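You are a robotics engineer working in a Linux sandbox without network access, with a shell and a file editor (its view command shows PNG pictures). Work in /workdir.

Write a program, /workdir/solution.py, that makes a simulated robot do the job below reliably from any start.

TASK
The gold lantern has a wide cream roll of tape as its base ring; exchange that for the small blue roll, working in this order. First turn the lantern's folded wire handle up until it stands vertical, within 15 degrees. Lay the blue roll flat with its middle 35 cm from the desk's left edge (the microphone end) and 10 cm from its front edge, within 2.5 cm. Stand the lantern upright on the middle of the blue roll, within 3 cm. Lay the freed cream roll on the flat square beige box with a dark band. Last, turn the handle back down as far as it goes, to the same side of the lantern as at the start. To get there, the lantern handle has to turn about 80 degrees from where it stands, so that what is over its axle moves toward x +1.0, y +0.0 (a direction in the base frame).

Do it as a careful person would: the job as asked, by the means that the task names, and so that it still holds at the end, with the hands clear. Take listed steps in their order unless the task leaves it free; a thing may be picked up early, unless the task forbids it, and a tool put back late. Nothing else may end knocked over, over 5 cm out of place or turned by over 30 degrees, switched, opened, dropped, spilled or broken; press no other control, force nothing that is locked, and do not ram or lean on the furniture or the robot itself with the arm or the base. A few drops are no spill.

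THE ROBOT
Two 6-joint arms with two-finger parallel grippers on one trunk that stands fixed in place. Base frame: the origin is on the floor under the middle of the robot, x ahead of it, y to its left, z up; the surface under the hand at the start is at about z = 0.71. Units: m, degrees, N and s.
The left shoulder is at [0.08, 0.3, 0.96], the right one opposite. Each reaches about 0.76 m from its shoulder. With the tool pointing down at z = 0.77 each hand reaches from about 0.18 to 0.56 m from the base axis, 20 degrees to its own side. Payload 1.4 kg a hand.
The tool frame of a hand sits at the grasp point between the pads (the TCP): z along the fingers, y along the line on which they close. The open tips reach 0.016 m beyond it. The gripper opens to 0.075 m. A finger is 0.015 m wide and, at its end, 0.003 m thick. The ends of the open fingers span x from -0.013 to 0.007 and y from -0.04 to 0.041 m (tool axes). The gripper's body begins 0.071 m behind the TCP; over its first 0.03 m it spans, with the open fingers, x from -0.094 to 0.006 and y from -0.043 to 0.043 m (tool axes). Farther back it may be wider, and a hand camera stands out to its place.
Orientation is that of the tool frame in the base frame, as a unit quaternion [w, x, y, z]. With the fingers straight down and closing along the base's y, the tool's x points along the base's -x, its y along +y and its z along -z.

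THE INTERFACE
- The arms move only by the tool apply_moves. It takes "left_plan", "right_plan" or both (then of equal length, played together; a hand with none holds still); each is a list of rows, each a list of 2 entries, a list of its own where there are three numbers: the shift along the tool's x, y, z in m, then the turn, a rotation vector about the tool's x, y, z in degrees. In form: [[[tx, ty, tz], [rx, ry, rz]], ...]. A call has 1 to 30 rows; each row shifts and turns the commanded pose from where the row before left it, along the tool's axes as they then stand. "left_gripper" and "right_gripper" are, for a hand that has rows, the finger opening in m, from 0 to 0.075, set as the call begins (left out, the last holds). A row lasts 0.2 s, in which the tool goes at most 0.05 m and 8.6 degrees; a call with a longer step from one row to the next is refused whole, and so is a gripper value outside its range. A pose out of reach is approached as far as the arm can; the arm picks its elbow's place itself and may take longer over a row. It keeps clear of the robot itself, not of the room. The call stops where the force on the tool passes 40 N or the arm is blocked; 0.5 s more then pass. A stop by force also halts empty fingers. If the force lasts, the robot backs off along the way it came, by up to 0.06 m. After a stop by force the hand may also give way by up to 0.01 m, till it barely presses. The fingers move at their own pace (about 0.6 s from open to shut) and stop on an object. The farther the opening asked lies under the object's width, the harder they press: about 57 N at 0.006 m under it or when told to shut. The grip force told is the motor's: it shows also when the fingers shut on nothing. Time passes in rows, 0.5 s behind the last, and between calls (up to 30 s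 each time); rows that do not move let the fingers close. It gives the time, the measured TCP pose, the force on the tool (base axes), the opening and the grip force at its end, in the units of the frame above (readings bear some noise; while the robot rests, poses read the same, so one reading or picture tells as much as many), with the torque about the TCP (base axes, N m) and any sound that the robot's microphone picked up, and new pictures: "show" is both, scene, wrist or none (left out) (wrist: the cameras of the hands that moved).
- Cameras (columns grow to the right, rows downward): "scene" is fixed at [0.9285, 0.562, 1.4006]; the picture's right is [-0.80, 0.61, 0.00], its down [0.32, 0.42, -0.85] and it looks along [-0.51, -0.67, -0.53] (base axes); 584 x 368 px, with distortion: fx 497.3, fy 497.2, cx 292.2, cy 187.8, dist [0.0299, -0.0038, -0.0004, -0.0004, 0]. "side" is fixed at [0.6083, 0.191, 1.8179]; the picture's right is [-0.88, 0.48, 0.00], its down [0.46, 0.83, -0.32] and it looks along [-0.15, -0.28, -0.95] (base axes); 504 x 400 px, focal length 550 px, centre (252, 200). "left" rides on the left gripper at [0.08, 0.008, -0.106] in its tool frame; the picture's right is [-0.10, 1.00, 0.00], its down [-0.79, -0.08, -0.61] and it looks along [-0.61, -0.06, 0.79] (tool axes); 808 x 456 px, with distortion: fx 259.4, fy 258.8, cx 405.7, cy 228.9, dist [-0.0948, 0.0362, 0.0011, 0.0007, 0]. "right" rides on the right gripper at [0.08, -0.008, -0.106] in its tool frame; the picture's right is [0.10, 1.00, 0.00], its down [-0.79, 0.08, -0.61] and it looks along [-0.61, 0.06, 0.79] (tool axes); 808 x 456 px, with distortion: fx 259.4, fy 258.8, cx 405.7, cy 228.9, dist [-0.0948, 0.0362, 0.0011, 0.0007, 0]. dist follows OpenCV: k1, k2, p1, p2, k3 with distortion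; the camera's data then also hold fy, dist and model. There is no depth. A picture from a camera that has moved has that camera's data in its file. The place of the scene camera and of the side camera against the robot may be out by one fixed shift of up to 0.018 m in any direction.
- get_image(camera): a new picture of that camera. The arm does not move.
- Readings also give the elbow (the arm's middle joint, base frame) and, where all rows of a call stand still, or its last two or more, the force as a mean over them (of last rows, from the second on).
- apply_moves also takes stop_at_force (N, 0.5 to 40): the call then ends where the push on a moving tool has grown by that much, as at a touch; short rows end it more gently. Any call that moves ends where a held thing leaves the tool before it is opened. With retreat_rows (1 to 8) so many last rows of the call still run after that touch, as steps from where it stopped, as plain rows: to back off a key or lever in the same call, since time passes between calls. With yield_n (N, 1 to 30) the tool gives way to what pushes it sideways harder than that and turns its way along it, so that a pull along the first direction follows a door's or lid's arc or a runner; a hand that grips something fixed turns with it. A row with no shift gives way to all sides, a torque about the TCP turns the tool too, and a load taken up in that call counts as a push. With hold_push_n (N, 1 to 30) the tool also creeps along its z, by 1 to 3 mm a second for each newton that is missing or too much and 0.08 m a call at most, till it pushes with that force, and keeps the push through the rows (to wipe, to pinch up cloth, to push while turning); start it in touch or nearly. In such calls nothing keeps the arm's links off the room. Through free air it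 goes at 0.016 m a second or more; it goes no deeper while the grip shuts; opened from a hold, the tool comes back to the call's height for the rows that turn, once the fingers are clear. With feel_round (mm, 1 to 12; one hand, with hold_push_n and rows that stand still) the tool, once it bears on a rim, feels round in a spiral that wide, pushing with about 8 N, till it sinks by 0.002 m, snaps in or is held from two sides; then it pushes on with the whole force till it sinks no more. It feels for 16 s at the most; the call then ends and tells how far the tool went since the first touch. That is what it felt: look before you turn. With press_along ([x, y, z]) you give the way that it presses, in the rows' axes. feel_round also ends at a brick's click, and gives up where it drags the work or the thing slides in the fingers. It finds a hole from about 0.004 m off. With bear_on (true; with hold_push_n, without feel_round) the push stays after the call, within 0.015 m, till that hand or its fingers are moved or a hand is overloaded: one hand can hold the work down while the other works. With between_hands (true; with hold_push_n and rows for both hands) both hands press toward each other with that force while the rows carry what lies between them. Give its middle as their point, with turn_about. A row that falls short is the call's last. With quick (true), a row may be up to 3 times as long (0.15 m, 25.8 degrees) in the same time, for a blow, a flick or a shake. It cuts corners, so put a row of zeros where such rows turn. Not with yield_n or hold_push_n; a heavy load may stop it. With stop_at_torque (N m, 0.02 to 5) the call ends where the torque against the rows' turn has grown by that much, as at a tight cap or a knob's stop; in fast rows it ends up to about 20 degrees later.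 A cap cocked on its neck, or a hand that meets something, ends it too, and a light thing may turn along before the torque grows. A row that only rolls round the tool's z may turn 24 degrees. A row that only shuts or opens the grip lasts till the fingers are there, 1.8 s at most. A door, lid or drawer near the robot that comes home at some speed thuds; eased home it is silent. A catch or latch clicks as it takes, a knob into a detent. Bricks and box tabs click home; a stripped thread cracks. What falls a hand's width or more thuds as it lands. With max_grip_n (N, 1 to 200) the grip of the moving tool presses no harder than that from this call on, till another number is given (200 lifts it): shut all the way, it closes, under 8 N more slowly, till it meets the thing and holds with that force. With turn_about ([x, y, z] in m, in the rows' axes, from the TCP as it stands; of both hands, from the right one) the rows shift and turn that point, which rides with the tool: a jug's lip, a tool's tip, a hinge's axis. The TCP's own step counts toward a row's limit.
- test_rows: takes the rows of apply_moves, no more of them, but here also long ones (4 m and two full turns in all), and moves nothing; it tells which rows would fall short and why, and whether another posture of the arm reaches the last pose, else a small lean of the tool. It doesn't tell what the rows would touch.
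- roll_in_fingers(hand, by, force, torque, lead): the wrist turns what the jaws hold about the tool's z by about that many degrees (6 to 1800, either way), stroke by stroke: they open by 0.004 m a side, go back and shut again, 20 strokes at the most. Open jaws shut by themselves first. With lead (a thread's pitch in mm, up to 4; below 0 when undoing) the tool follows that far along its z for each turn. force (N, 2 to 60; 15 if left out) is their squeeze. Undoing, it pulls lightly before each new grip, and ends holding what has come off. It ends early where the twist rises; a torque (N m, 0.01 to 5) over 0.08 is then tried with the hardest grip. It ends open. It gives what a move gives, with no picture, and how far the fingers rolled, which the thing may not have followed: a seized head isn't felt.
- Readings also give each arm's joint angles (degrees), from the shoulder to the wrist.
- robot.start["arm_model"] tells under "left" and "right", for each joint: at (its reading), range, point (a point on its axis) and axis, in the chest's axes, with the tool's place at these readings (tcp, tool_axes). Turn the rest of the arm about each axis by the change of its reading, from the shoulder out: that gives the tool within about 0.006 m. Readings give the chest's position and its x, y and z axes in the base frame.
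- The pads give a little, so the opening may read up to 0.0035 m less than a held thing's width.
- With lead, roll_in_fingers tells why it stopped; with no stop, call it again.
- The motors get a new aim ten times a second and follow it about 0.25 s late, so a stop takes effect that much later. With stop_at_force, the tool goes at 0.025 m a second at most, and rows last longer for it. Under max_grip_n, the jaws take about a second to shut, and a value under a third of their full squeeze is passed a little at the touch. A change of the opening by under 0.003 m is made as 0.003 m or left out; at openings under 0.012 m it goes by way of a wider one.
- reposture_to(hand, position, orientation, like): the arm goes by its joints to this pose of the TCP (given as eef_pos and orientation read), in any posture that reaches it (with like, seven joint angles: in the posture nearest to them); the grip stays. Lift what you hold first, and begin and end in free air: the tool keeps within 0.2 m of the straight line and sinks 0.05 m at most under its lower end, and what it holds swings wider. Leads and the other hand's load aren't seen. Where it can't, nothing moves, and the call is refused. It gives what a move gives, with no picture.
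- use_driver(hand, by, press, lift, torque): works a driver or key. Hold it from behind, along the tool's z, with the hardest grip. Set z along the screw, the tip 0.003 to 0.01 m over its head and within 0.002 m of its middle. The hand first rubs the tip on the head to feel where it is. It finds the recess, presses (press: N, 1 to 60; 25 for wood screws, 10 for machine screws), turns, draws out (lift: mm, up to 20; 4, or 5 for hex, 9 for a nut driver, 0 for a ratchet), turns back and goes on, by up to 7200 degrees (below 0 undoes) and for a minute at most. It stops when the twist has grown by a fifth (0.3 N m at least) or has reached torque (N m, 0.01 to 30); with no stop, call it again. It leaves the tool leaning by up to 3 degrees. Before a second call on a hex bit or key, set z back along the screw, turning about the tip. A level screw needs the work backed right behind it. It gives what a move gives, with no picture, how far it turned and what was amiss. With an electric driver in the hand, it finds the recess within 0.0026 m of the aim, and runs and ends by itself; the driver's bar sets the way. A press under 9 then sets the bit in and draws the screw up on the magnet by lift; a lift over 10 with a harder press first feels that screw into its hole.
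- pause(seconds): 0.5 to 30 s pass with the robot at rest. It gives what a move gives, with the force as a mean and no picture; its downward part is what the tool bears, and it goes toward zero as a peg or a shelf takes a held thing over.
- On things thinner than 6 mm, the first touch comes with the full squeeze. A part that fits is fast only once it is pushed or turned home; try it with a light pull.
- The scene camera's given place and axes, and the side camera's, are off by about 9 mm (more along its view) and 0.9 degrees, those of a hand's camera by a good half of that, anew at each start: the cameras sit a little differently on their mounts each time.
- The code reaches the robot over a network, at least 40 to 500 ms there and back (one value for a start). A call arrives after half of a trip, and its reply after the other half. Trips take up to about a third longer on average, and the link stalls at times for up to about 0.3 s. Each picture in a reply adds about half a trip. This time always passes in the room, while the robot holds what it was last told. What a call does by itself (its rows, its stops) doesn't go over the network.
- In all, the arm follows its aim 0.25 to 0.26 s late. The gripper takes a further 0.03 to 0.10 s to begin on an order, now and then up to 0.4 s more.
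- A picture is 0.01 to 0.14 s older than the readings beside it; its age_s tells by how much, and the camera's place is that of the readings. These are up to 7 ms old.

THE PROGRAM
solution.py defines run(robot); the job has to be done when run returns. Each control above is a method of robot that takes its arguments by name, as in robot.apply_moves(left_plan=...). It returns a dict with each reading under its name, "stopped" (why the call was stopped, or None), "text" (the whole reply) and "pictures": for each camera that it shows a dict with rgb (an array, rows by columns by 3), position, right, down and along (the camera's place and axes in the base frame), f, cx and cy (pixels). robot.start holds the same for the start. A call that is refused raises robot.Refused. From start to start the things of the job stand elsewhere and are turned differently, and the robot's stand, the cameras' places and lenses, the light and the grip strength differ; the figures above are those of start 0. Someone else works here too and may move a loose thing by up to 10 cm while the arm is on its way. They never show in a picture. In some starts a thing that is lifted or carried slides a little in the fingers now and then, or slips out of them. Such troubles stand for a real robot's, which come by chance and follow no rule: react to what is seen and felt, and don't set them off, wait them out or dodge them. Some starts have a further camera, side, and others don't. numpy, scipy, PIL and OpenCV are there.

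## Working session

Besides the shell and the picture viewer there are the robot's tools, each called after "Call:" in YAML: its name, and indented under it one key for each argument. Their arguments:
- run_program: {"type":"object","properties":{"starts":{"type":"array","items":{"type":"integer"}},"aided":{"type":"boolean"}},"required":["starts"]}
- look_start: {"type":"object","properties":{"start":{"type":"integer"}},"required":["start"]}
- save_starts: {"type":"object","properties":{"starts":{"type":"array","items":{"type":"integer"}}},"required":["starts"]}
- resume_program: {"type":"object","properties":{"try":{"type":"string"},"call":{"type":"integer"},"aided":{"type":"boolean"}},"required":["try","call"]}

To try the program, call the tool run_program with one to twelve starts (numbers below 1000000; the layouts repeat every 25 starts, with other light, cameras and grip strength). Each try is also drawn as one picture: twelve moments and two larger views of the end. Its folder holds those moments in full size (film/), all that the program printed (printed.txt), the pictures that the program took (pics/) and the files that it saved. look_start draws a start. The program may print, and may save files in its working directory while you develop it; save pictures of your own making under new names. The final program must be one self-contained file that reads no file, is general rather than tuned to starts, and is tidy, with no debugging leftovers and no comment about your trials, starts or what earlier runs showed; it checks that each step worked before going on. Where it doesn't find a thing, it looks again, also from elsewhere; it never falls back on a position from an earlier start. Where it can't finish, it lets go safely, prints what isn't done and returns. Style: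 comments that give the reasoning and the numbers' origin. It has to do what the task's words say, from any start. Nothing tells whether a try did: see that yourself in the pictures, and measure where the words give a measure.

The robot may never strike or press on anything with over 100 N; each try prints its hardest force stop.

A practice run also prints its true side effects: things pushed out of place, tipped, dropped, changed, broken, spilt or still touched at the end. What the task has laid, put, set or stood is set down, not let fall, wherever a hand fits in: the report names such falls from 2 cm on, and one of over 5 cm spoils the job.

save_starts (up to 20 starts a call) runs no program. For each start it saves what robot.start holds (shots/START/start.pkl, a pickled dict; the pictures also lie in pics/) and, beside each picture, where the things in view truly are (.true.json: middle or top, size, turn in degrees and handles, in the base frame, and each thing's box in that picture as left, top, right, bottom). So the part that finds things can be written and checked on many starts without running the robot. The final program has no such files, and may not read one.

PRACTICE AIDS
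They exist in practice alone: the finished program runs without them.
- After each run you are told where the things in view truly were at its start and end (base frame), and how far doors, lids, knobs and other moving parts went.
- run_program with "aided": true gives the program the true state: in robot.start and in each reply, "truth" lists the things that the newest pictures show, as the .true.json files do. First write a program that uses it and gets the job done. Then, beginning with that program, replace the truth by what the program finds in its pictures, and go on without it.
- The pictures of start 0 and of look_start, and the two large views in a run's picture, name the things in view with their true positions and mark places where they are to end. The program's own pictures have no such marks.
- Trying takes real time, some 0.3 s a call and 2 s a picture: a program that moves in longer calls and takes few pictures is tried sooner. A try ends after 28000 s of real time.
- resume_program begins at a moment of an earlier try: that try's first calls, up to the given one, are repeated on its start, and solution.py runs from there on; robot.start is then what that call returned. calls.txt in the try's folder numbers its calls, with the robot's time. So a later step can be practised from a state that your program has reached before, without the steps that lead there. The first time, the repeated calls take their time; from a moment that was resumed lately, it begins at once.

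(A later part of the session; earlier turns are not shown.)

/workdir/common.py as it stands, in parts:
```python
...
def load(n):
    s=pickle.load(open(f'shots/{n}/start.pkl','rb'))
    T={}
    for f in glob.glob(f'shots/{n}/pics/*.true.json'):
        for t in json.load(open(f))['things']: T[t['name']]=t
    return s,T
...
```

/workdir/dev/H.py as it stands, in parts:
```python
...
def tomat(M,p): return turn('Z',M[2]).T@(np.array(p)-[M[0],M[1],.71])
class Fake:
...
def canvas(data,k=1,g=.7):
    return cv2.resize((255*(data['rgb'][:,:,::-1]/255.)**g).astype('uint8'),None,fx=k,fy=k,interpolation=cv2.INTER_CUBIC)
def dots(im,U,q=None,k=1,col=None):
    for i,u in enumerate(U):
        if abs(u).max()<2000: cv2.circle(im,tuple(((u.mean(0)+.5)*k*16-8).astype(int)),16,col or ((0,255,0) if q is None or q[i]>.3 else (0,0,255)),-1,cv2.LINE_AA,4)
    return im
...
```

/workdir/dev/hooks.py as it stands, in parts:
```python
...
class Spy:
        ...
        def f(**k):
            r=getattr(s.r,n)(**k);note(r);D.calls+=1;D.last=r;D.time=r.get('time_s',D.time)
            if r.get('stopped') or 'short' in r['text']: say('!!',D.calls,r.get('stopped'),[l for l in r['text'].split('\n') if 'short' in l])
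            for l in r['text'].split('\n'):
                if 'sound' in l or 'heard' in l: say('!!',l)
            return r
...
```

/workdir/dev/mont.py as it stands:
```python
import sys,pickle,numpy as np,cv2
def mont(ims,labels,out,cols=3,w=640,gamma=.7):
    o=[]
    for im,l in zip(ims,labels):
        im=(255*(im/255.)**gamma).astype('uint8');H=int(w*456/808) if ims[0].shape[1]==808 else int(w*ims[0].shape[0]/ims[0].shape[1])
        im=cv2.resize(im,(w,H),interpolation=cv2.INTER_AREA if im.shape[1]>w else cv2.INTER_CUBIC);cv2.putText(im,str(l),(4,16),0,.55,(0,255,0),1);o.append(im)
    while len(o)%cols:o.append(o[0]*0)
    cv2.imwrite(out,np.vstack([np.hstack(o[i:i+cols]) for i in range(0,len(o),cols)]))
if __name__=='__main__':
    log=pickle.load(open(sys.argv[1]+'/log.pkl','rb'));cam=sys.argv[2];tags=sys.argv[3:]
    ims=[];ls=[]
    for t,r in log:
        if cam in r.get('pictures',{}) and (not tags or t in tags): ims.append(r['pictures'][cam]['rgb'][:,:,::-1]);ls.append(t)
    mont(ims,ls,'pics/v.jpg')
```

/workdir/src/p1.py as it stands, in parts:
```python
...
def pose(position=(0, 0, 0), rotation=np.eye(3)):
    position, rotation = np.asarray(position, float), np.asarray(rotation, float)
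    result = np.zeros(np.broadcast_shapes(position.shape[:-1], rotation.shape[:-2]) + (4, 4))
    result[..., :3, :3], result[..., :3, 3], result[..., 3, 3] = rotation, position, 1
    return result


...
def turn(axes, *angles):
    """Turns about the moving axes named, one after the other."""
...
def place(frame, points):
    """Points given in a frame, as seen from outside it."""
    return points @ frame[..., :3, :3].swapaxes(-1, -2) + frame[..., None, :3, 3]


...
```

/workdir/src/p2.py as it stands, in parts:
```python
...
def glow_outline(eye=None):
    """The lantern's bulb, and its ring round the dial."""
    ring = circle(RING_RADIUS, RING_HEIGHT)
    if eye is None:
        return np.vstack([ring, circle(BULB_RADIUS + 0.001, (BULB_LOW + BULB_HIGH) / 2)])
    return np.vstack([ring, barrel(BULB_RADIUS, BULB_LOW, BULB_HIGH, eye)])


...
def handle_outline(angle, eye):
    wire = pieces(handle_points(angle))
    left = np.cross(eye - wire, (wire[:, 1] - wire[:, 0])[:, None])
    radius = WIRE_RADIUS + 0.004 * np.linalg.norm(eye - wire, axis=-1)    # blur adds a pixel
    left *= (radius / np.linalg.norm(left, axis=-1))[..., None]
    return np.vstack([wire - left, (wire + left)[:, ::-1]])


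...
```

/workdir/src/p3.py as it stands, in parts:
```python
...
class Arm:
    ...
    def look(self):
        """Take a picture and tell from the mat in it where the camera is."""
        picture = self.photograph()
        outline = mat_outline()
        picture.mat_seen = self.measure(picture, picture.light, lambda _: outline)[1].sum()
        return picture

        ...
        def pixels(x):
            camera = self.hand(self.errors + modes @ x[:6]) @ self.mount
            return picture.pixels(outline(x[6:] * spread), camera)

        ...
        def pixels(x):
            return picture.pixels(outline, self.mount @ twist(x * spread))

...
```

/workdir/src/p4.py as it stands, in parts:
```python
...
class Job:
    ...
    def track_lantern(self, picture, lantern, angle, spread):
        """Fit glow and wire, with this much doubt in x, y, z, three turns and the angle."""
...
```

```bash
cd /workdir; cat runs/008_start0/log.txt | cut -c1-190; du -sh runs/008_start0
```

```text
>survey #0 t0
  pic0 r mat 115 jump[-16 -8 5][-1.3 -0.4  2.1] tcp[-56 -220 322] q[17. -4. 96. 68.  5. 16.]
  pic1 l mat 99 jump[4 6 -14][ 2.1  1.5 -0.6] tcp[-84 367 354] q[ 15. -11.  98.  74.   5.  14.]
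  pic2 r mat 98 jump[0 0 0][ 0.1 -0.1 -0.1] tcp[-56 -220 322] q[17. -4. 96. 68.  5. 16.]
  lantern [111 -125 25] err[3 3 -3] tilt 0.2 yaw -0.8 h 79.3 sup [0.3  0.85 0.46] 0.65/0.82 true t0 y0 h80.0
  spot blue True 0.73 sup 0.48 [104 -260 3] err[3 2 0]
  spot box True 0.55 sup 0.52 [250 -359 3] err[-1 0 0]
= None bl[101 -262 3] cr[108 -128 3] bo[251 -359 3] la[108 -128 28] yaw0 h80.0
>find lantern 0.028 #5 t5.0
  route to [47 -189 267] room [56 44 44] dev [0] cpu 0.0
  pic3 r mat 56 jump[-2 9 0][0.4 0.1 0.2] tcp[41 -184 267] q[ 17.  26.  72.  72.  -9. -44.]
  lantern [107 -123 27] err[-1 4 -1] tilt 0.4 yaw -2.4 h 83.5 sup [0.45 0.73 0.39] 0.71/0.63 true t0 y0 h80.0
>swing_handle 0 #7 t11.0
  pic4 r mat 55 jump[0 0 0][ 0.1 -0.   0. ] tcp[42 -185 269] q[ 17.  26.  72.  72.  -9. -44.]
  fingers 4 0.59 [1 -1 -1] [0.2 0.1 0. ]
  route to [-88 -120 112] room [45 28 28] dev [0] cpu 0.0
  pic5 r mat 30 jump[0 1 1][-0.1 -0.4 -0.4] tcp[-86 -109 111] q[ 60.  14. 147.  -9.  38. -42.]
  lantern [111 -121 28] err[3 7 0] tilt 0.1 yaw -2.0 h 79.9 sup [0.23 0.59 0.32] 0.71/0.63 true t0 y0 h80.0
  move [-61 -120 103] miss [3 2 11 5 1] 
  pic6 r mat 33 jump[2 0 1][ 0.1 -0.1 -0.3] tcp[-60 -121 102] q[ 56.  20. 142. -11.  37. -46.]
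  lantern [112 -125 27] err[4 3 -1] tilt 0.2 yaw -1.9 h 80.4 sup [0.25 0.53 0.3 ] 0.71/0.63 true t0 y0 h80.0
  move [-42 -124 83] miss [3 3 3 1] 
  grip 0.014 gap 0.014 bl[101 -262 3] cr[108 -128 3] bo[251 -359 3] la[108 -128 28] yaw0 h80.0
  move [119 -128 215] miss [8 1 2 1 0] 
  move [113 -128 215] miss [8 1] 
  grip 0.045 gap 0.0449 bl[101 -262 3] cr[108 -128 3] bo[251 -359 3] la[109 -128 28] yaw0 h-1.7
= [  0.023   0.    -35.     15.      0.     90.   ] bl[101 -262 3] cr[108 -128 3] bo[251 -359 3] la[109 -128 28] yaw0 h-1.7
>find lantern 0.028 #29 t39.6
  route to [49 -189 269] room [36 36 41] dev [0] cpu 0.0
  pic7 r mat 55 jump[-3 3 1][0.3 0.6 0.3] tcp[49 -183 273] q[ 18.  28.  68.  74.  -9. -45.]
  lantern [108 -125 29] err[-2 3 1] tilt 0.3 yaw -45.8 h 6.4 sup [0.47 0.83 0.13] 0.75/0.36 true t0 y0 h-1.7
>swing_handle 0 #31 t41.7
  pic8 r mat 54 jump[0 0 0][0. 0. 0.] tcp[50 -182 274] q[ 18.  28.  68.  74.  -9. -45.]
  fingers 6 0.62 [1 -1 -1] [ 0.3  0.1 -0.1]
  route to [73 -131 262] room [39 32 32] dev [0] cpu 0.0
  pic9 r mat 45 jump[4 0 2][-0.6 -0.  -0.2] tcp[73 -134 259] q[ 21.  20.  85.  46. -10. -25.]
  lantern [108 -125 28] err[-2 3 0] tilt 0.2 yaw -47.0 h 9.5 sup [0.46 0.51 0.09] 0.75/0.36 true t0 y0 h-1.7
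  move [78 -114 234] miss [3 8 2 2 2] 
  pic10 r mat 54 jump[1 -2 1][-0.4 -0.2 -0.2] tcp[80 -116 231] q[ 25.  23.  88.  40.  -5. -21.]
  lantern [108 -126 28] err[-1 2 0] tilt 0.1 yaw -49.3 h 11.5 sup [0.41 0.35 0.09] 0.75/0.36 true t0 y0 h-1.7
  move [87 -103 211] miss [6 1] 
  grip 0.014 gap 0.014 bl[101 -262 3] cr[108 -128 3] bo[251 -359 3] la[109 -128 28] yaw0 h-3.1
  move [111 -131 214] miss [4 2 1] 
  move [108 -127 214] miss [6 1] 
  grip 0.045 gap 0.0449 bl[101 -262 3] cr[108 -128 3] bo[251 -359 3] la[109 -128 28] yaw0 h-11.2
= [  0.029   0.    -35.      0.     30.     90.   ] bl[101 -262 3] cr[108 -128 3] bo[251 -359 3] la[109 -128 28] yaw0 h-11.2
>find lantern 0.028 #49 t61.6
  route to [45 -190 270] room [37 37 43] dev [0] cpu 0.0
  pic11 r mat 53 jump[-3 2 -3][ 0.7 -0.2  0.2] tcp[42 -185 281] q[ 17.  25.  71.  73. -10. -45.]
  lantern [109 -125 28] err[-1 3 0] tilt 0.2 yaw -4.2 h -9.9 sup [0.39 0.87 0.15] 0.72/0.34 true t0 y0 h-11.2
>swing_handle 0 #51 t63.2
  pic12 r mat 56 jump[0 1 0][0.1 0.  0. ] tcp[43 -184 282] q[ 17.  25.  71.  73. -10. -45.]
  fingers 8 0.64 [1 -1 -1] [ 0.3  0.1 -0.1]
  route to [130 -196 239] room [42 33 33] dev [24] cpu 1.5
  pic13 r mat 65 jump[0 -2 1][ 1.8 -0.1  0.2] tcp[130 -198 238] q[ -6.  51.  66.  73. -57.  85.]
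  lantern [108 -126 27] err[-1 2 -1] tilt 0.3 yaw -4.9 h -9.7 sup [0.38 0.51 0.16] 0.72/0.34 true t0 y0 h-11.2
  move [131 -171 224] miss [3 10 5 2 3] 
  pic14 r mat 61 jump[-2 0 -1][0.  0.  0.4] tcp[131 -173 225] q[ -3.  47.  77.  56. -59.  96.]
  lantern [108 -125 27] err[-1 3 -1] tilt 0.2 yaw -5.1 h -9.9 sup [0.3  0.42 0.19] 0.72/0.34 true t0 y0 h-11.2
  move [132 -149 211] miss [2 2 2 1] 
  grip 0.014 gap 0.014 bl[101 -262 3] cr[108 -128 3] bo[251 -359 3] la[109 -128 28] yaw0 h-10.8
  move [100 -146 213] miss [4 0] 
  move [106 -147 213] miss [4 4 2 2] 
  grip 0.045 gap 0.0449 bl[101 -262 3] cr[108 -128 3] bo[251 -359 3] la[109 -128 28] yaw0 h1.6
= [  0.03  30.   -35.     0.   -30.   -90.  ] bl[101 -262 3] cr[108 -128 3] bo[251 -359 3] la[109 -128 28] yaw0 h1.6
>find lantern 0.028 #73 t92.7
  route to [44 -189 269] room [39 32 44] dev [21] cpu 1.5
  pic15 r mat 56 jump[2 2 3][-0.3  0.3  0.2] tcp[42 -188 261] q[ 16.  27.  72.  72. -12. -46.]
  spot lantern False 0.63 sup 0.58 
  route to [9 -146 269] room [44 44 69] dev [0] cpu 0.0
  pic16 r mat 78 jump[4 0 -1][-0.2 -0.5 -0.2] tcp[7 -146 268] q[25. 19. 82. 64.  2.  5.]
  lantern [109 -125 26] err[0 4 -2] tilt 0.4 yaw -5.1 h 1.9 sup [0.26 0.88 0.26] 0.77/0.60 true t0 y0 h1.6
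>find blue #78 t104.5
  route to [32 -263 165] room [69 55 56] dev [0] cpu 0.0
  pic17 r mat 96 jump[-4 -1 1][-0.9 -0.3 -0.6] tcp[38 -265 173] q[  7.  21. 102.  41.   2.   3.]
  spot blue True 0.71 sup 0.41 [101 -260 3] err[0 2 0]
>move_roll blue #80 t106.9
  pic18 r mat 96 jump[0 -1 0][-0.1  0.  -0. ] tcp[38 -265 173] q[  7.  21. 102.  41.   2.   3.]
  fingers 12 0.66 [1 -1 -1] [0.2 0.1 0. ]
  route to [97 -262 89] room [58 36 36] dev [0] cpu 0.0
  pic19 r mat 41 jump[1 0 1][-0.2 -0.1  0.5] tcp[97 -262 87] q[  1.  30. 119.  -3. -18. -26.]
  spot blue True 0.67 sup 0.38 [100 -257 3] err[-1 5 0]
  move [96 -260 54] miss [1 2 4 5 2] 
  pic20 r mat 42 jump[1 0 1][-0.1  0.   0.2] tcp[95 -260 51] q[  2.  35. 120. -10. -17. -26.]
  spot blue True 0.65 sup 0.40 [100 -256 3] err[-1 6 0]
  move [96 -259 31] miss [12 2 4 3] 
  move [96 -259 19] miss [3 1] 
  grip 0 gap 0.0597 bl[103 -263 4] cr[108 -128 3] bo[251 -359 3] la[109 -128 28] yaw0 h1.6
  move [98 -258 44] miss [11 1] 
  route to [97 77 43] room [26 12 21] dev [109] cpu 1.8
  move [97 77 24] miss [16 1] 
  move [97 77 15] miss [10 10 10 10] 
  grip 0.075 gap 0.0749 bl[98 75 0] cr[108 -128 3] bo[251 -359 3] la[109 -128 28] yaw0 h1.6
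= [ 0.022 40.     0.    30.    50.   ] bl[98 75 0] cr[108 -128 3] bo[251 -359 3] la[109 -128 28] yaw0 h1.6
>find blue #106 t145.5
  route to [-6 82 144] room [9 9 62] dev [0] cpu 0.0
  pic21 r mat 46 jump[7 -5 -5][ 0.8  1.2 -0.5] tcp[-17 72 143] q[55. 45. 72. 45. 24. 47.]
  spot blue True 0.85 sup 0.23 [105 79 0] err[7 4 0]
>stand_lantern #108 t148.1
  >find lantern 0.028 #108 t148.1
    route to [46 -188 268] room [74 31 51] dev [0] cpu 0.0
    pic22 r mat 47 jump[-4 0 1][-0.5 -0.8  0.2] tcp[44 -186 275] q[ 18.  24.  74.  70.  -9. -44.]
    lantern [109 -128 30] err[0 -1 2] tilt 0.8 yaw 0.1 h 0.9 sup [0.32 0.74 0.19] 0.71/0.40 true t0 y0 h1.6
  pic23 r mat 52 jump[0 0 0][-0.  -0.  -0.1] tcp[44 -186 274] q[ 18.  24.  74.  70.  -9. -44.]
  fingers 17 0.68 [1 -1 -1] [0.2 0.1 0.1]
  route to [106 -169 255] room [52 27 28] dev [0] cpu 0.0
  pic24 r mat 53 jump[0 1 2][-0.2  0.   0.1] tcp[104 -167 254] q[  7.  38.  62.  74. -44. -83.]
  lantern [109 -129 30] err[0 -2 2] tilt 0.8 yaw 1.2 h 1.4 sup [0.24 0.36 0.16] 0.71/0.40 true t0 y0 h1.6
  move [105 -149 234] miss [1 7 8 8 1] 
  pic25 r mat 52 jump[1 1 0][0.1 0.3 0.2] tcp[104 -149 233] q[ 10.  39.  66.  67. -44. -82.]
  lantern [108 -129 30] err[-1 -2 2] tilt 0.7 yaw 1.3 h 1.1 sup [0.27 0.31 0.12] 0.71/0.40 true t0 y0 h1.6
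  move [105 -130 216] miss [12 1] 
  grip 0 gap 0.0047 bl[98 75 0] cr[108 -128 3] bo[251 -359 3] la[109 -128 28] yaw1 h1.3
  move [105 -130 227] miss [3] 
  pic26 r mat 49 jump[0 1 0][-0.   0.1  0.1] tcp[106 -130 225] q[ 12.  39.  67.  63. -44. -79.]
  lantern [109 -131 37] err[-1 0 1] tilt 2.2 yaw 5.2 h 4.3 sup [0.33 0.29 0.11] 0.71/0.40 true t0 y1 h1.2
  pic27 r mat 10 jump[0 0 0][-0.2 -0.1 -0.1] tcp[102 78 228] q[ 35.  56.  40.  53. -35. -48.]
  lantern [106 79 39] err[4 3 6] tilt 1.8 yaw 5.1 h 3.9 sup [0.48 0.3  0.12] 0.71/0.40 true t0 y0 h1.2
  move [101 77 217] miss [2 1 3 2 1] 
  pic28 r mat 11 jump[0 0 0][-0.  -0.  -0.1] tcp[101 77 215] q[ 35.  54.  46.  49. -35. -48.]
  lantern [106 80 26] err[4 3 7] tilt 1.6 yaw 5.1 h 3.5 sup [0.46 0.29 0.1 ] 0.71/0.40 true t0 y0 h1.0
  move [100 76 212] miss [3 2 1] 
  move [99 76 207] miss [6 6 5 5] 
  grip 0.045 gap 0.0449 bl[98 75 0] cr[108 -128 3] bo[251 -359 3] la[100 78 19] yaw1 h1.2
= [  0.031   0.    -35.      0.     45.     90.   ] bl[98 75 0] cr[108 -128 3] bo[251 -359 3] la[100 78 19] yaw1 h1.2
>find lantern 0.019 #140 t188.1
  route to [21 -19 237] room [22 22 74] dev [20] cpu 1.4
  pic29 r mat 64 jump[2 -5 5][-0.  -0.2 -0.4] tcp[29 -21 237] q[ 37.  26.  82.  45. -11. -24.]
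  lantern [103 78 18] err[3 0 -1] tilt 0.2 yaw -2.1 h 1.3 sup [0.35 0.68 0.18] 0.54/0.36 true t0 y1 h1.2
>find cream #142 t191.5
  route to [37 -130 165] room [73 73 110] dev [0] cpu 0.0
  pic30 r mat 64 jump[-3 5 -1][ 0.7 -0.7  0.2] tcp[37 -124 171] q[27. 30. 89. 47.  8. 22.]
  spot cream True 0.90 sup 0.40 [108 -126 3] err[0 2 0]
>find box #144 t194.9
  route to [178 -362 165] room [105 38 38] dev [0] cpu 0.0
  pic31 r mat 68 jump[-3 2 0][-0.5 -0.3  0.1] tcp[176 -361 165] q[-6. 59. 40. 67. -0. -8.]
  spot box True 0.75 sup 0.88 [251 -356 3] err[0 3 0]
>move_roll cream #146 t198.1
  pic32 r mat 69 jump[0 0 0][-0.   0.1 -0. ] tcp[177 -362 165] q[-6. 59. 40. 67. -0. -8.]
  fingers 21 0.72 [1 -1 -1] [0.2 0.1 0. ]
  route to [104 -79 92] room [56 49 49] dev [0] cpu 0.0
  pic33 r mat 56 jump[3 -4 3][-0.1  0.3 -0.5] tcp[119 -74 93] q[31. 43. 89. 18. 17. 23.]
  spot cream True 0.77 sup 0.61 [109 -127 3] err[1 1 0]
  move [105 -80 57] miss [20 2 5 5 6] 
  pic34 r mat 40 jump[1 -1 1][ 0.1  0.  -0.1] tcp[102 -82 52] q[32. 46. 96.  9. 19. 24.]
  spot cream True 0.76 sup 0.51 [109 -127 3] err[1 1 0]
  move [105 -80 34] miss [12 2 2 1] 
  move [105 -80 22] miss [3 2 2 1] 
  grip 0 gap 0.0187 bl[98 75 0] cr[108 -126 3] bo[251 -359 3] la[100 78 19] yaw1 h1.2
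  move [106 -79 47] miss [17 4] 
  route to [247 -309 46] room [45 40 40] dev [0] cpu 0.0
  move [247 -309 44] miss [14 1] 
  move [247 -309 35] miss [2 6 4 4] 
  grip 0.048 gap 0.048 bl[98 75 0] cr[254 -352 17] bo[251 -359 3] la[100 78 19] yaw1 h1.2
= [ 0.03 35.    0.    0.    0.  ] bl[98 75 0] cr[254 -352 17] bo[251 -359 3] la[100 78 19] yaw1 h1.2
>find cream 0.017 #173 t232.8
  route to [143 -359 156] room [17 17 111] dev [0] cpu 0.0
  pic35 r mat 67 jump[-3 1 -2][-0.5 -0.5  0.4] tcp[150 -358 167] q[-6. 33. 89. 28. -2. -7.]
  spot cream True 0.79 sup 0.43 [254 -354 17] err[0 -2 0]
>find lantern 0.019 #175 t234.5
  route to [19 -20 236] room [120 77 77] dev [0] cpu 0.0
  pic36 r mat 66 jump[6 -1 -2][0.4 0.3 0.1] tcp[15 -28 241] q[ 38.  22.  87.  42.  -9. -22.]
  lantern [104 80 16] err[5 2 -3] tilt 0.7 yaw -1.3 h 1.6 sup [0.39 0.6  0.29] 0.55/0.53 true t0 y1 h1.2
>swing_handle 80.0 #177 t238.2
  pic37 r mat 67 jump[0 0 0][ 0.  -0.1  0. ] tcp[14 -28 241] q[ 38.  22.  87.  42.  -9. -22.]
  fingers 24 0.73 [1 -1 -1] [0.1 0.1 0. ]
  route to [93 42 241] room [94 27 27] dev [0] cpu 0.0
  pic38 r mat 14 jump[-1 2 -2][-0.5 -0.1  0.3] tcp[86 44 241] q[ 36.  34.  76.  31. -26. -52.]
  lantern [104 81 17] err[4 3 -2] tilt 0.6 yaw 0.9 h 1.4 sup [0.43 0.35 0.09] 0.55/0.53 true t0 y1 h1.2
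  move [99 64 221] miss [7 5 5 2 1] 
  pic39 r mat 15 jump[0 0 0][0.1 0.1 0.1] tcp[99 65 221] q[ 37.  40.  70.  31. -26. -54.]
  lantern [103 81 17] err[4 3 -2] tilt 0.7 yaw -1.1 h 1.0 sup [0.5  0.38 0.22] 0.55/0.53 true t0 y1 h1.2
  move [104 83 204] miss [2 1] 
  grip 0.014 gap 0.0137 bl[98 75 0] cr[254 -352 17] bo[251 -359 3] la[100 78 19] yaw1 h1.2
  move [-52 85 63] miss [8 3 7 2 1] 
  move [-50 85 74] miss [17 4 4 2] 
  grip 0.045 gap 0.0449 bl[95 75 0] cr[254 -352 17] bo[251 -359 3] la[94 79 19] yaw2 h80.0
= [  0.025   0.    -45.     15.     45.     90.   ] bl[95 75 0] cr[254 -352 17] bo[251 -359 3] la[94 79 19] yaw2 h80.0
>find lantern 0.019 #201 t269.6
  route to [20 -17 235] room [37 35 108] dev [0] cpu 0.0
  pic40 r mat 65 jump[0 -1 0][ 0.4  0.1 -1. ] tcp[12 -23 240] q[ 39.  24.  84.  45.  -9. -23.]
  lantern [98 80 18] err[4 1 -1] tilt 0.2 yaw 0.3 h 81.0 sup [0.34 0.71 0.32] 0.53/0.70 true t0 y2 h80.0
>withdraw #203 t272.2
  route to [-40 -208 284] room [114 61 61] dev [0] cpu 0.0
  pic41 r mat 138 jump[-3 0 -3][ 0.1 -0.1  0.2] tcp[-36 -206 286] q[19.  7. 92. 67.  5. 15.]
= [  0.025   0.    -45.     15.     45.     90.   ] bl[95 75 0] cr[254 -352 17] bo[251 -359 3] la[94 79 19] yaw2 h80.0
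END bl[95 75 0] cr[254 -352 17] bo[251 -359 3] la[94 79 19] yaw2 h80.0 left_edge 0.42999999999999994 calls 205 pics 42 cpu 24
51M	runs/008_start0
```

View /workdir/runs/008_start0/film.png

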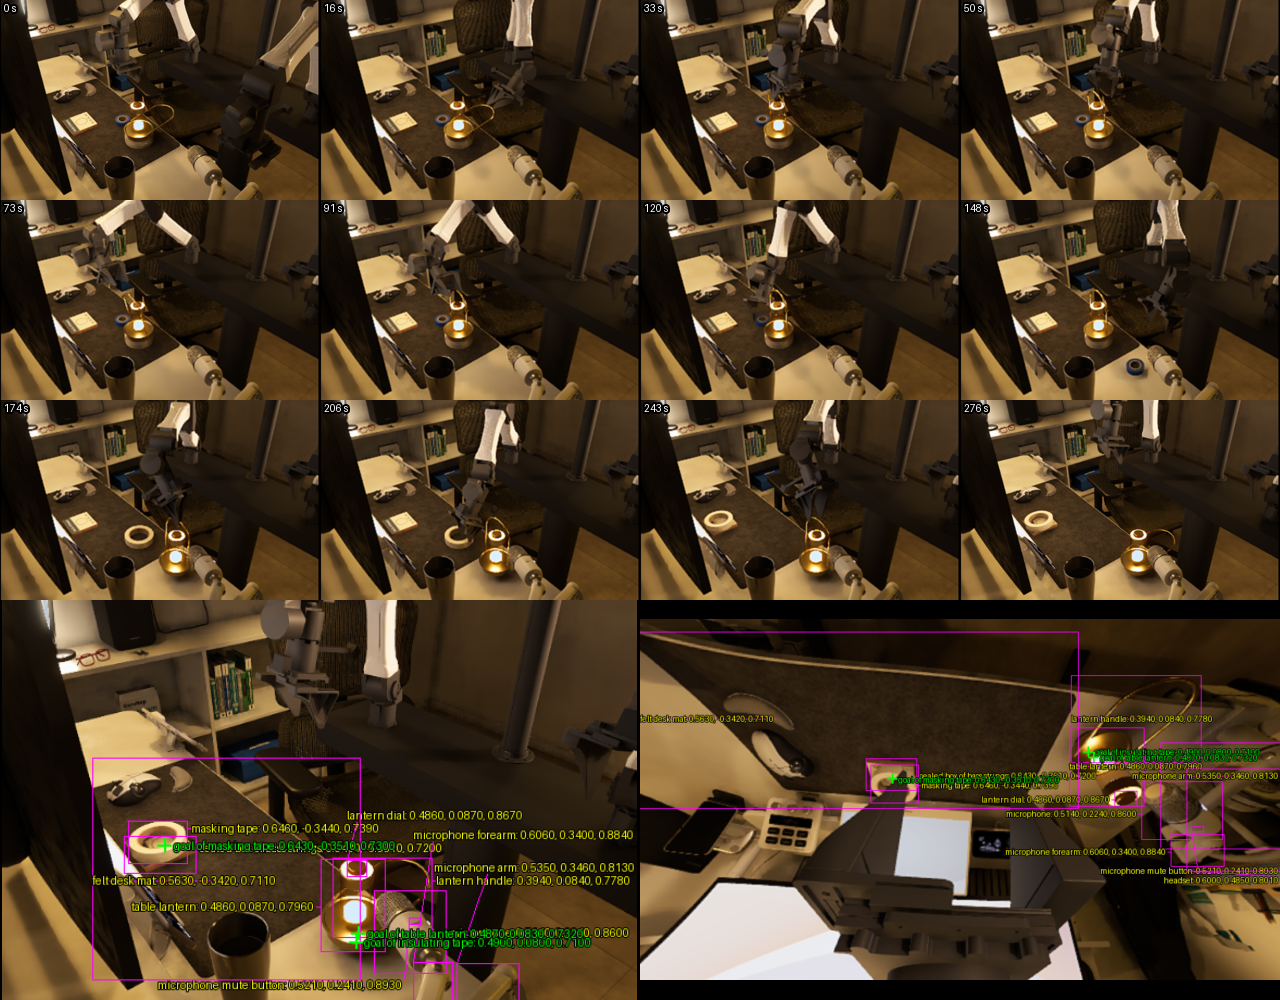

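```bash
cd /workdir; cat >> dev/H.py <<'E'
def newlog(run):
    L=pickle.load(open(glob.glob(f'runs/{run}*/log.pkl')[0] if not os.path.exists(f'runs/{run}') else f'runs/{run}/log.pkl','rb'))
    for p in L['pics']: p['data']['rgb']=cv2.imdecode(p['data']['rgb'],1)
    return L
def restore(L,i):
    p=L['pics'][i];f=Fake(L['start']);j=Job(f);a=j.arm=getattr(j,p['arm'])
    a.joints,a.gap,a.errors,a.doubt,a.fingers=p['joints'],p['gap'],p['errors'].copy(),p['doubt'].copy(),p['fingers'];f.now={'pictures':{p['arm']:p['data']}}
    j.places=dict(p['places']);j.handle=p['handle'];j.left_edge=.425
    return j,a,p
def true_lantern(L,p):
    T=p['T'];M=L['M'];t=T['table lantern'];return pose(tomat(M,t['centre'])-[0,0,.067],turn('Z',t['yaw']+90-M[2])),T['lantern handle']['now']
E
cat > dev/t10.py <<'E'
from H import *
L=newlog('008_start0');prev=None
for n,aim,q,w,ok,c in L['moves'][2:75]:
    if n=='right':
        if prev is not None: print(c,'daim',(aim-prev[0]).round(1),'e',(q-aim).round(1),w or '')
        prev=aim,q
O=[]
for i in(7,9,13,16,22,25,27,29,38):
    j,a,p=restore(L,i);pic=a.look();F,h=true_lantern(L,p)
    j.track_lantern(pic,F,h,[.003,.003,.002,1,1,1,1]);F=j.places['lantern'];eye=(np.linalg.inv(F)@pic.camera)[:3,3]
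    U=pic.pixels(place(F,np.vstack([glow_outline(eye),handle_outline(j.handle,eye)])));u=np.clip(pic.pixels(F[:3,3]+[0,0,.11]).astype(int)-[100,100],0,[608,256])
    im=dots(canvas(p['data'],2),U,k=2);g=cv2.resize(cv2.cvtColor(np.clip((np.nan_to_num(pic.gold)-1.4)*150,0,255).astype('uint8'),cv2.COLOR_GRAY2BGR),None,fx=2,fy=2)
    O+=[x[2*u[1]:2*u[1]+400,2*u[0]:2*u[0]+400] for x in(im,g)]
mont(O,range(18),'pics/v.jpg',6,320,1)
E
python3 dev/t10.py | sed 's/  */ /g' | head -60
```

```text
9 daim [ 42.5 -12.9 76.6 -82.5 47.9 2. ] e [ 0.3 0.3 0. 0.2 -0.6 1. ] 
11 daim [-4.6 5.4 -4.3 -1.6 -1.4 -3.6] e [ 0.8 0.5 1. -0.7 0.1 0.9] 
12 daim [-0.4 -0.2 -1. 1. -0.7 0.1] e [ 0.8 0.6 0.8 -0.8 0.3 1. ] 
14 daim [-3.3 5.8 -1.3 -6.2 -1.7 -3.3] e [ 0.6 0.4 1.1 -0.6 0.2 0.9] 
15 daim [ 0.2 0.2 -0.3 -0.3 0.1 0. ] e [ 0.5 0.7 0.6 -0.5 0. 0.8] 
16 daim [ 0.1 -0.2 0.5 -0.1 0.2 0.1] e [ 0.4 0.9 0.2 -0.5 -0.2 0.7] 
17 daim [ 0.1 -0.2 0.4 0. 0.2 0.1] e [ 0.3 1.1 -0. -0.4 -0.3 0.6] 
19 daim [-3.2 -8.2 -6.2 17. -4.9 -0.9] e [ 0.8 1.5 1.4 -0.8 0.1 1. ] 
20 daim [ -4.7 -3. -11. 15.2 -5.7 -2.6] e [ 0.5 1.3 1.3 -0.6 -0. 1. ] 
21 daim [ -4.2 2.2 -12.3 12.9 -4.9 -2.8] e [ 0.4 -0.1 1.5 -0.7 -0.2 0.8] 
22 daim [ -4.2 7.3 -15.1 12.5 -4.4 -2.7] e [ 0.5 -0.4 1.9 -1. 0.1 0.8] 
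23 daim [ -4. 9.5 -18.4 12.8 -4.3 -2.9] e [ 0.3 -0.8 2.2 -1. -0.2 0.4] 
24 daim [ -3.1 13.5 -23.8 14.4 -2.9 -2.2] e [ 0.4 -1. 2.6 -1.3 0.1 0.5] 
25 daim [-0.1 0.2 -0.5 0.3 -0.3 -0.1] e [ 0.4 -0.9 2.5 -1.2 0.1 0.7] 
26 daim [ 0.5 -2.4 4.2 -2.5 0.4 0.2] e [ 0.1 0.5 1.8 -1. -0.3 0.3] 
27 daim [ 0.3 -1.4 0.7 -0.2 0.4 0.3] e [-0.1 0.3 2.5 -1.6 -0.5 -0.1] 
29 daim [ 0.9 -2.2 -8.5 10.8 0.2 0.9] e [-0.3 0.2 3.1 -1.6 -0.6 -0.3] 
30 daim [-12.9 -12.4 16.2 -1.7 -17.8 17.4] e [ 0.3 0.3 1.9 -1.1 0.3 -0.1] 
33 daim [ 3.7 -8.1 17.8 -28. -0.7 20.3] e [-0.2 0.6 1.1 -0.6 -0.4 -0.2] 
35 daim [ 3.8 2.1 3.3 -6.7 5. 3.4] e [-0.2 -0.6 1.4 -1. -0.3 0.1] 
36 daim [-0.1 1.2 -0.3 0.4 -0.1 -0.3] e [-0.1 -0.4 1.6 -1.1 -0.2 0.3] 
37 daim [-0.1 -0.2 -0.1 0.1 -0.1 -0.3] e [-0.1 0. 1.4 -0.8 -0.1 0.3] 
38 daim [-0. -0.4 0.2 -0.3 -0.1 -0. ] e [ 0.1 0.3 1.2 -0.7 0.1 0.3] 
40 daim [ 2. 3.1 0.4 -4.1 3.4 3.4] e [-0.1 -0.6 1.3 -0.6 -0.2 -0.3] 
41 daim [ 0.2 0.9 -0.1 -0.2 0.3 0.5] e [-0.1 -0.5 1.2 -0.5 -0.5 -0.4] 
43 daim [ -7.5 5.2 -9.1 6.9 -10. -3.2] e [ 0.4 -0.7 2.2 -1.6 0.4 0.7] 
44 daim [-0.4 0.1 -0.8 1. -0.5 -0.7] e [ 0.3 -0.5 2.4 -1.8 0.1 0.5] 
45 daim [ 0.1 -0.2 -0.1 0.2 0.3 0.2] e [ 0.3 -0.3 2.2 -1.5 -0. 0.4] 
46 daim [ 1.1 -1.2 1.7 -1.4 1.5 0.6] e [-0.3 0.7 1.2 -0.8 -0.3 -0.2] 
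47 daim [ 0.6 -1. 0.9 -0.7 0.2 0.6] e [-0.3 1. 0.8 -0.5 -0.5 -0.2] 
49 daim [-1.5 -6.4 -1.6 8.2 -0.7 -1.3] e [ 0.3 0.7 1.9 -1.2 0.3 0.3] 
50 daim [ -2.3 2.8 -9.5 23.6 0.5 -23.5] e [ 0.3 -0.5 2. -1.1 -0.2 0.4] 
54 daim [-23.1 25.2 -3.5 -0.9 -48. 130.6] e [ 0.2 -0.1 0.8 -0.3 0.8 -0.7] 
56 daim [ 3.1 -3.3 10.5 -16.3 -1.7 10.7] e [-0.4 1. 0.8 -0.5 0.6 -0.6] 
57 daim [ 0.6 -1.2 -0. 0.2 0.1 -0.2] e [-0.5 1.5 1.1 0. 0.5 -0.6] 
58 daim [ 0.1 -0.4 -0.3 -0.5 0.1 0.1] e [-0.5 1.1 1.3 -0.4 0.5 -0.5] 
59 daim [-0. 0.4 -0.2 0.5 0. -0.1] e [-0.4 0.8 1.4 -0.9 0.4 -0.2] 
61 daim [ 3.1 -0.1 3.6 -8.3 0.3 6. ] e [-0.2 0.7 1.7 -1.7 0.1 0. ] 
62 daim [-0.2 0.1 -0.4 0.8 0.3 -0.2] e [-0.1 0.7 1.9 -1.6 -0.2 0.1] 
63 daim [-0.1 0. -0.2 -0.1 0.3 -0.1] e [-0. 0.6 1.7 -1.2 -0.3 0.2] 
64 daim [-0. 0.1 0.3 -0.4 0.1 -0.1] e [ 0.1 0.5 1.5 -0.9 -0.3 0.5] 
66 daim [ 0.2 -6.9 12.6 -8.5 -0.2 -5.1] e [-0.1 1.4 0.4 -0.5 0.1 -0. ] 
67 daim [ 0.1 -1. 1.3 -1. -0.3 0.6] e [-0.1 1.4 0.1 -0.2 0.4 -0.1] 
68 daim [-0.1 1.1 -1.8 1.1 -0.4 0.9] e [-0. 0.4 1.1 -0.7 0.6 -0.8] 
69 daim [-0. 1. -1. 0.5 -0.2 0.7] e [-0.1 -0.1 1. -0.2 0.6 -0.6] 
70 daim [ 0.1 0.5 0.1 -0.5 0. -0.2] e [-0.1 -0.4 1.1 -0.5 0.6 -0.1] 
71 daim [-0. 0.3 -0.1 0.3 -0. -0.5] e [-0.1 -0.7 1.3 -1. 0.7 0.5] 
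73 daim [ -6.5 0.3 -7.5 18.5 -0.3 -13. ] e [ 0.2 -0.1 1.2 -0.6 0.9 0.1] 
75 daim [ 22.6 -15.2 -11.3 13.8 48.2 -131. ] e [-0.2 0.4 1.5 -0.7 -0.4 0.5] 
77 daim [ 8.3 -8.4 10.2 -8.1 13.9 51.2] e [-0.2 0.9 0.9 -0.6 -0.6 -0.4] 
79 daim [-18.2 2.8 20.3 -22.7 -0.4 -2. ] e [ 0.1 -0.3 0.9 -0.8 0.3 -0.1] 
82 daim [ -5.3 9.2 16.5 -44.9 -20.1 -28.5] e [ 0. -0.3 0.7 -0.2 0.3 -0. ] 
84 daim [ 0.5 5.2 1.7 -7.3 0.5 -0.2] e [-0.2 0.1 0.5 -0.6 -0.2 -0. ] 
85 daim [ 0.3 -0.4 0.2 0.4 0.5 0. ] e [-0.3 0.5 1.1 -1.3 -0.1 -0. ] 
86 daim [ 0.1 -0.4 -0.5 0.7 -0. 0. ] e [-0.3 0.8 1.5 -1.5 -0.1 0. ] 
87 daim [-0. -0.3 -0.4 0.2 -0.1 -0.1] e [-0.4 1.1 1.2 -1.1 -0.3 -0.2] 
89 daim [ 0.3 3.6 0.7 -5. 0.4 0.3] e [-0.4 -0.1 0.6 -0.3 -0.4 -0.5] 
90 daim [-0. 1.2 0.6 -0.8 0.1 0.3] e [-0.2 0.2 0.9 -1.4 -0.2 -0.4] 
91 daim [-0.2 -0.3 -0.3 1. -0.2 -0.1] e [-0.1 0.3 1.1 -1.2 -0. -0.4] 
92 daim [-0.1 -0.2 -0.2 -0.2 -0.2 0. ] e [-0.2 0.6 1.2 -0.9 -0.2 -0.4] 
```

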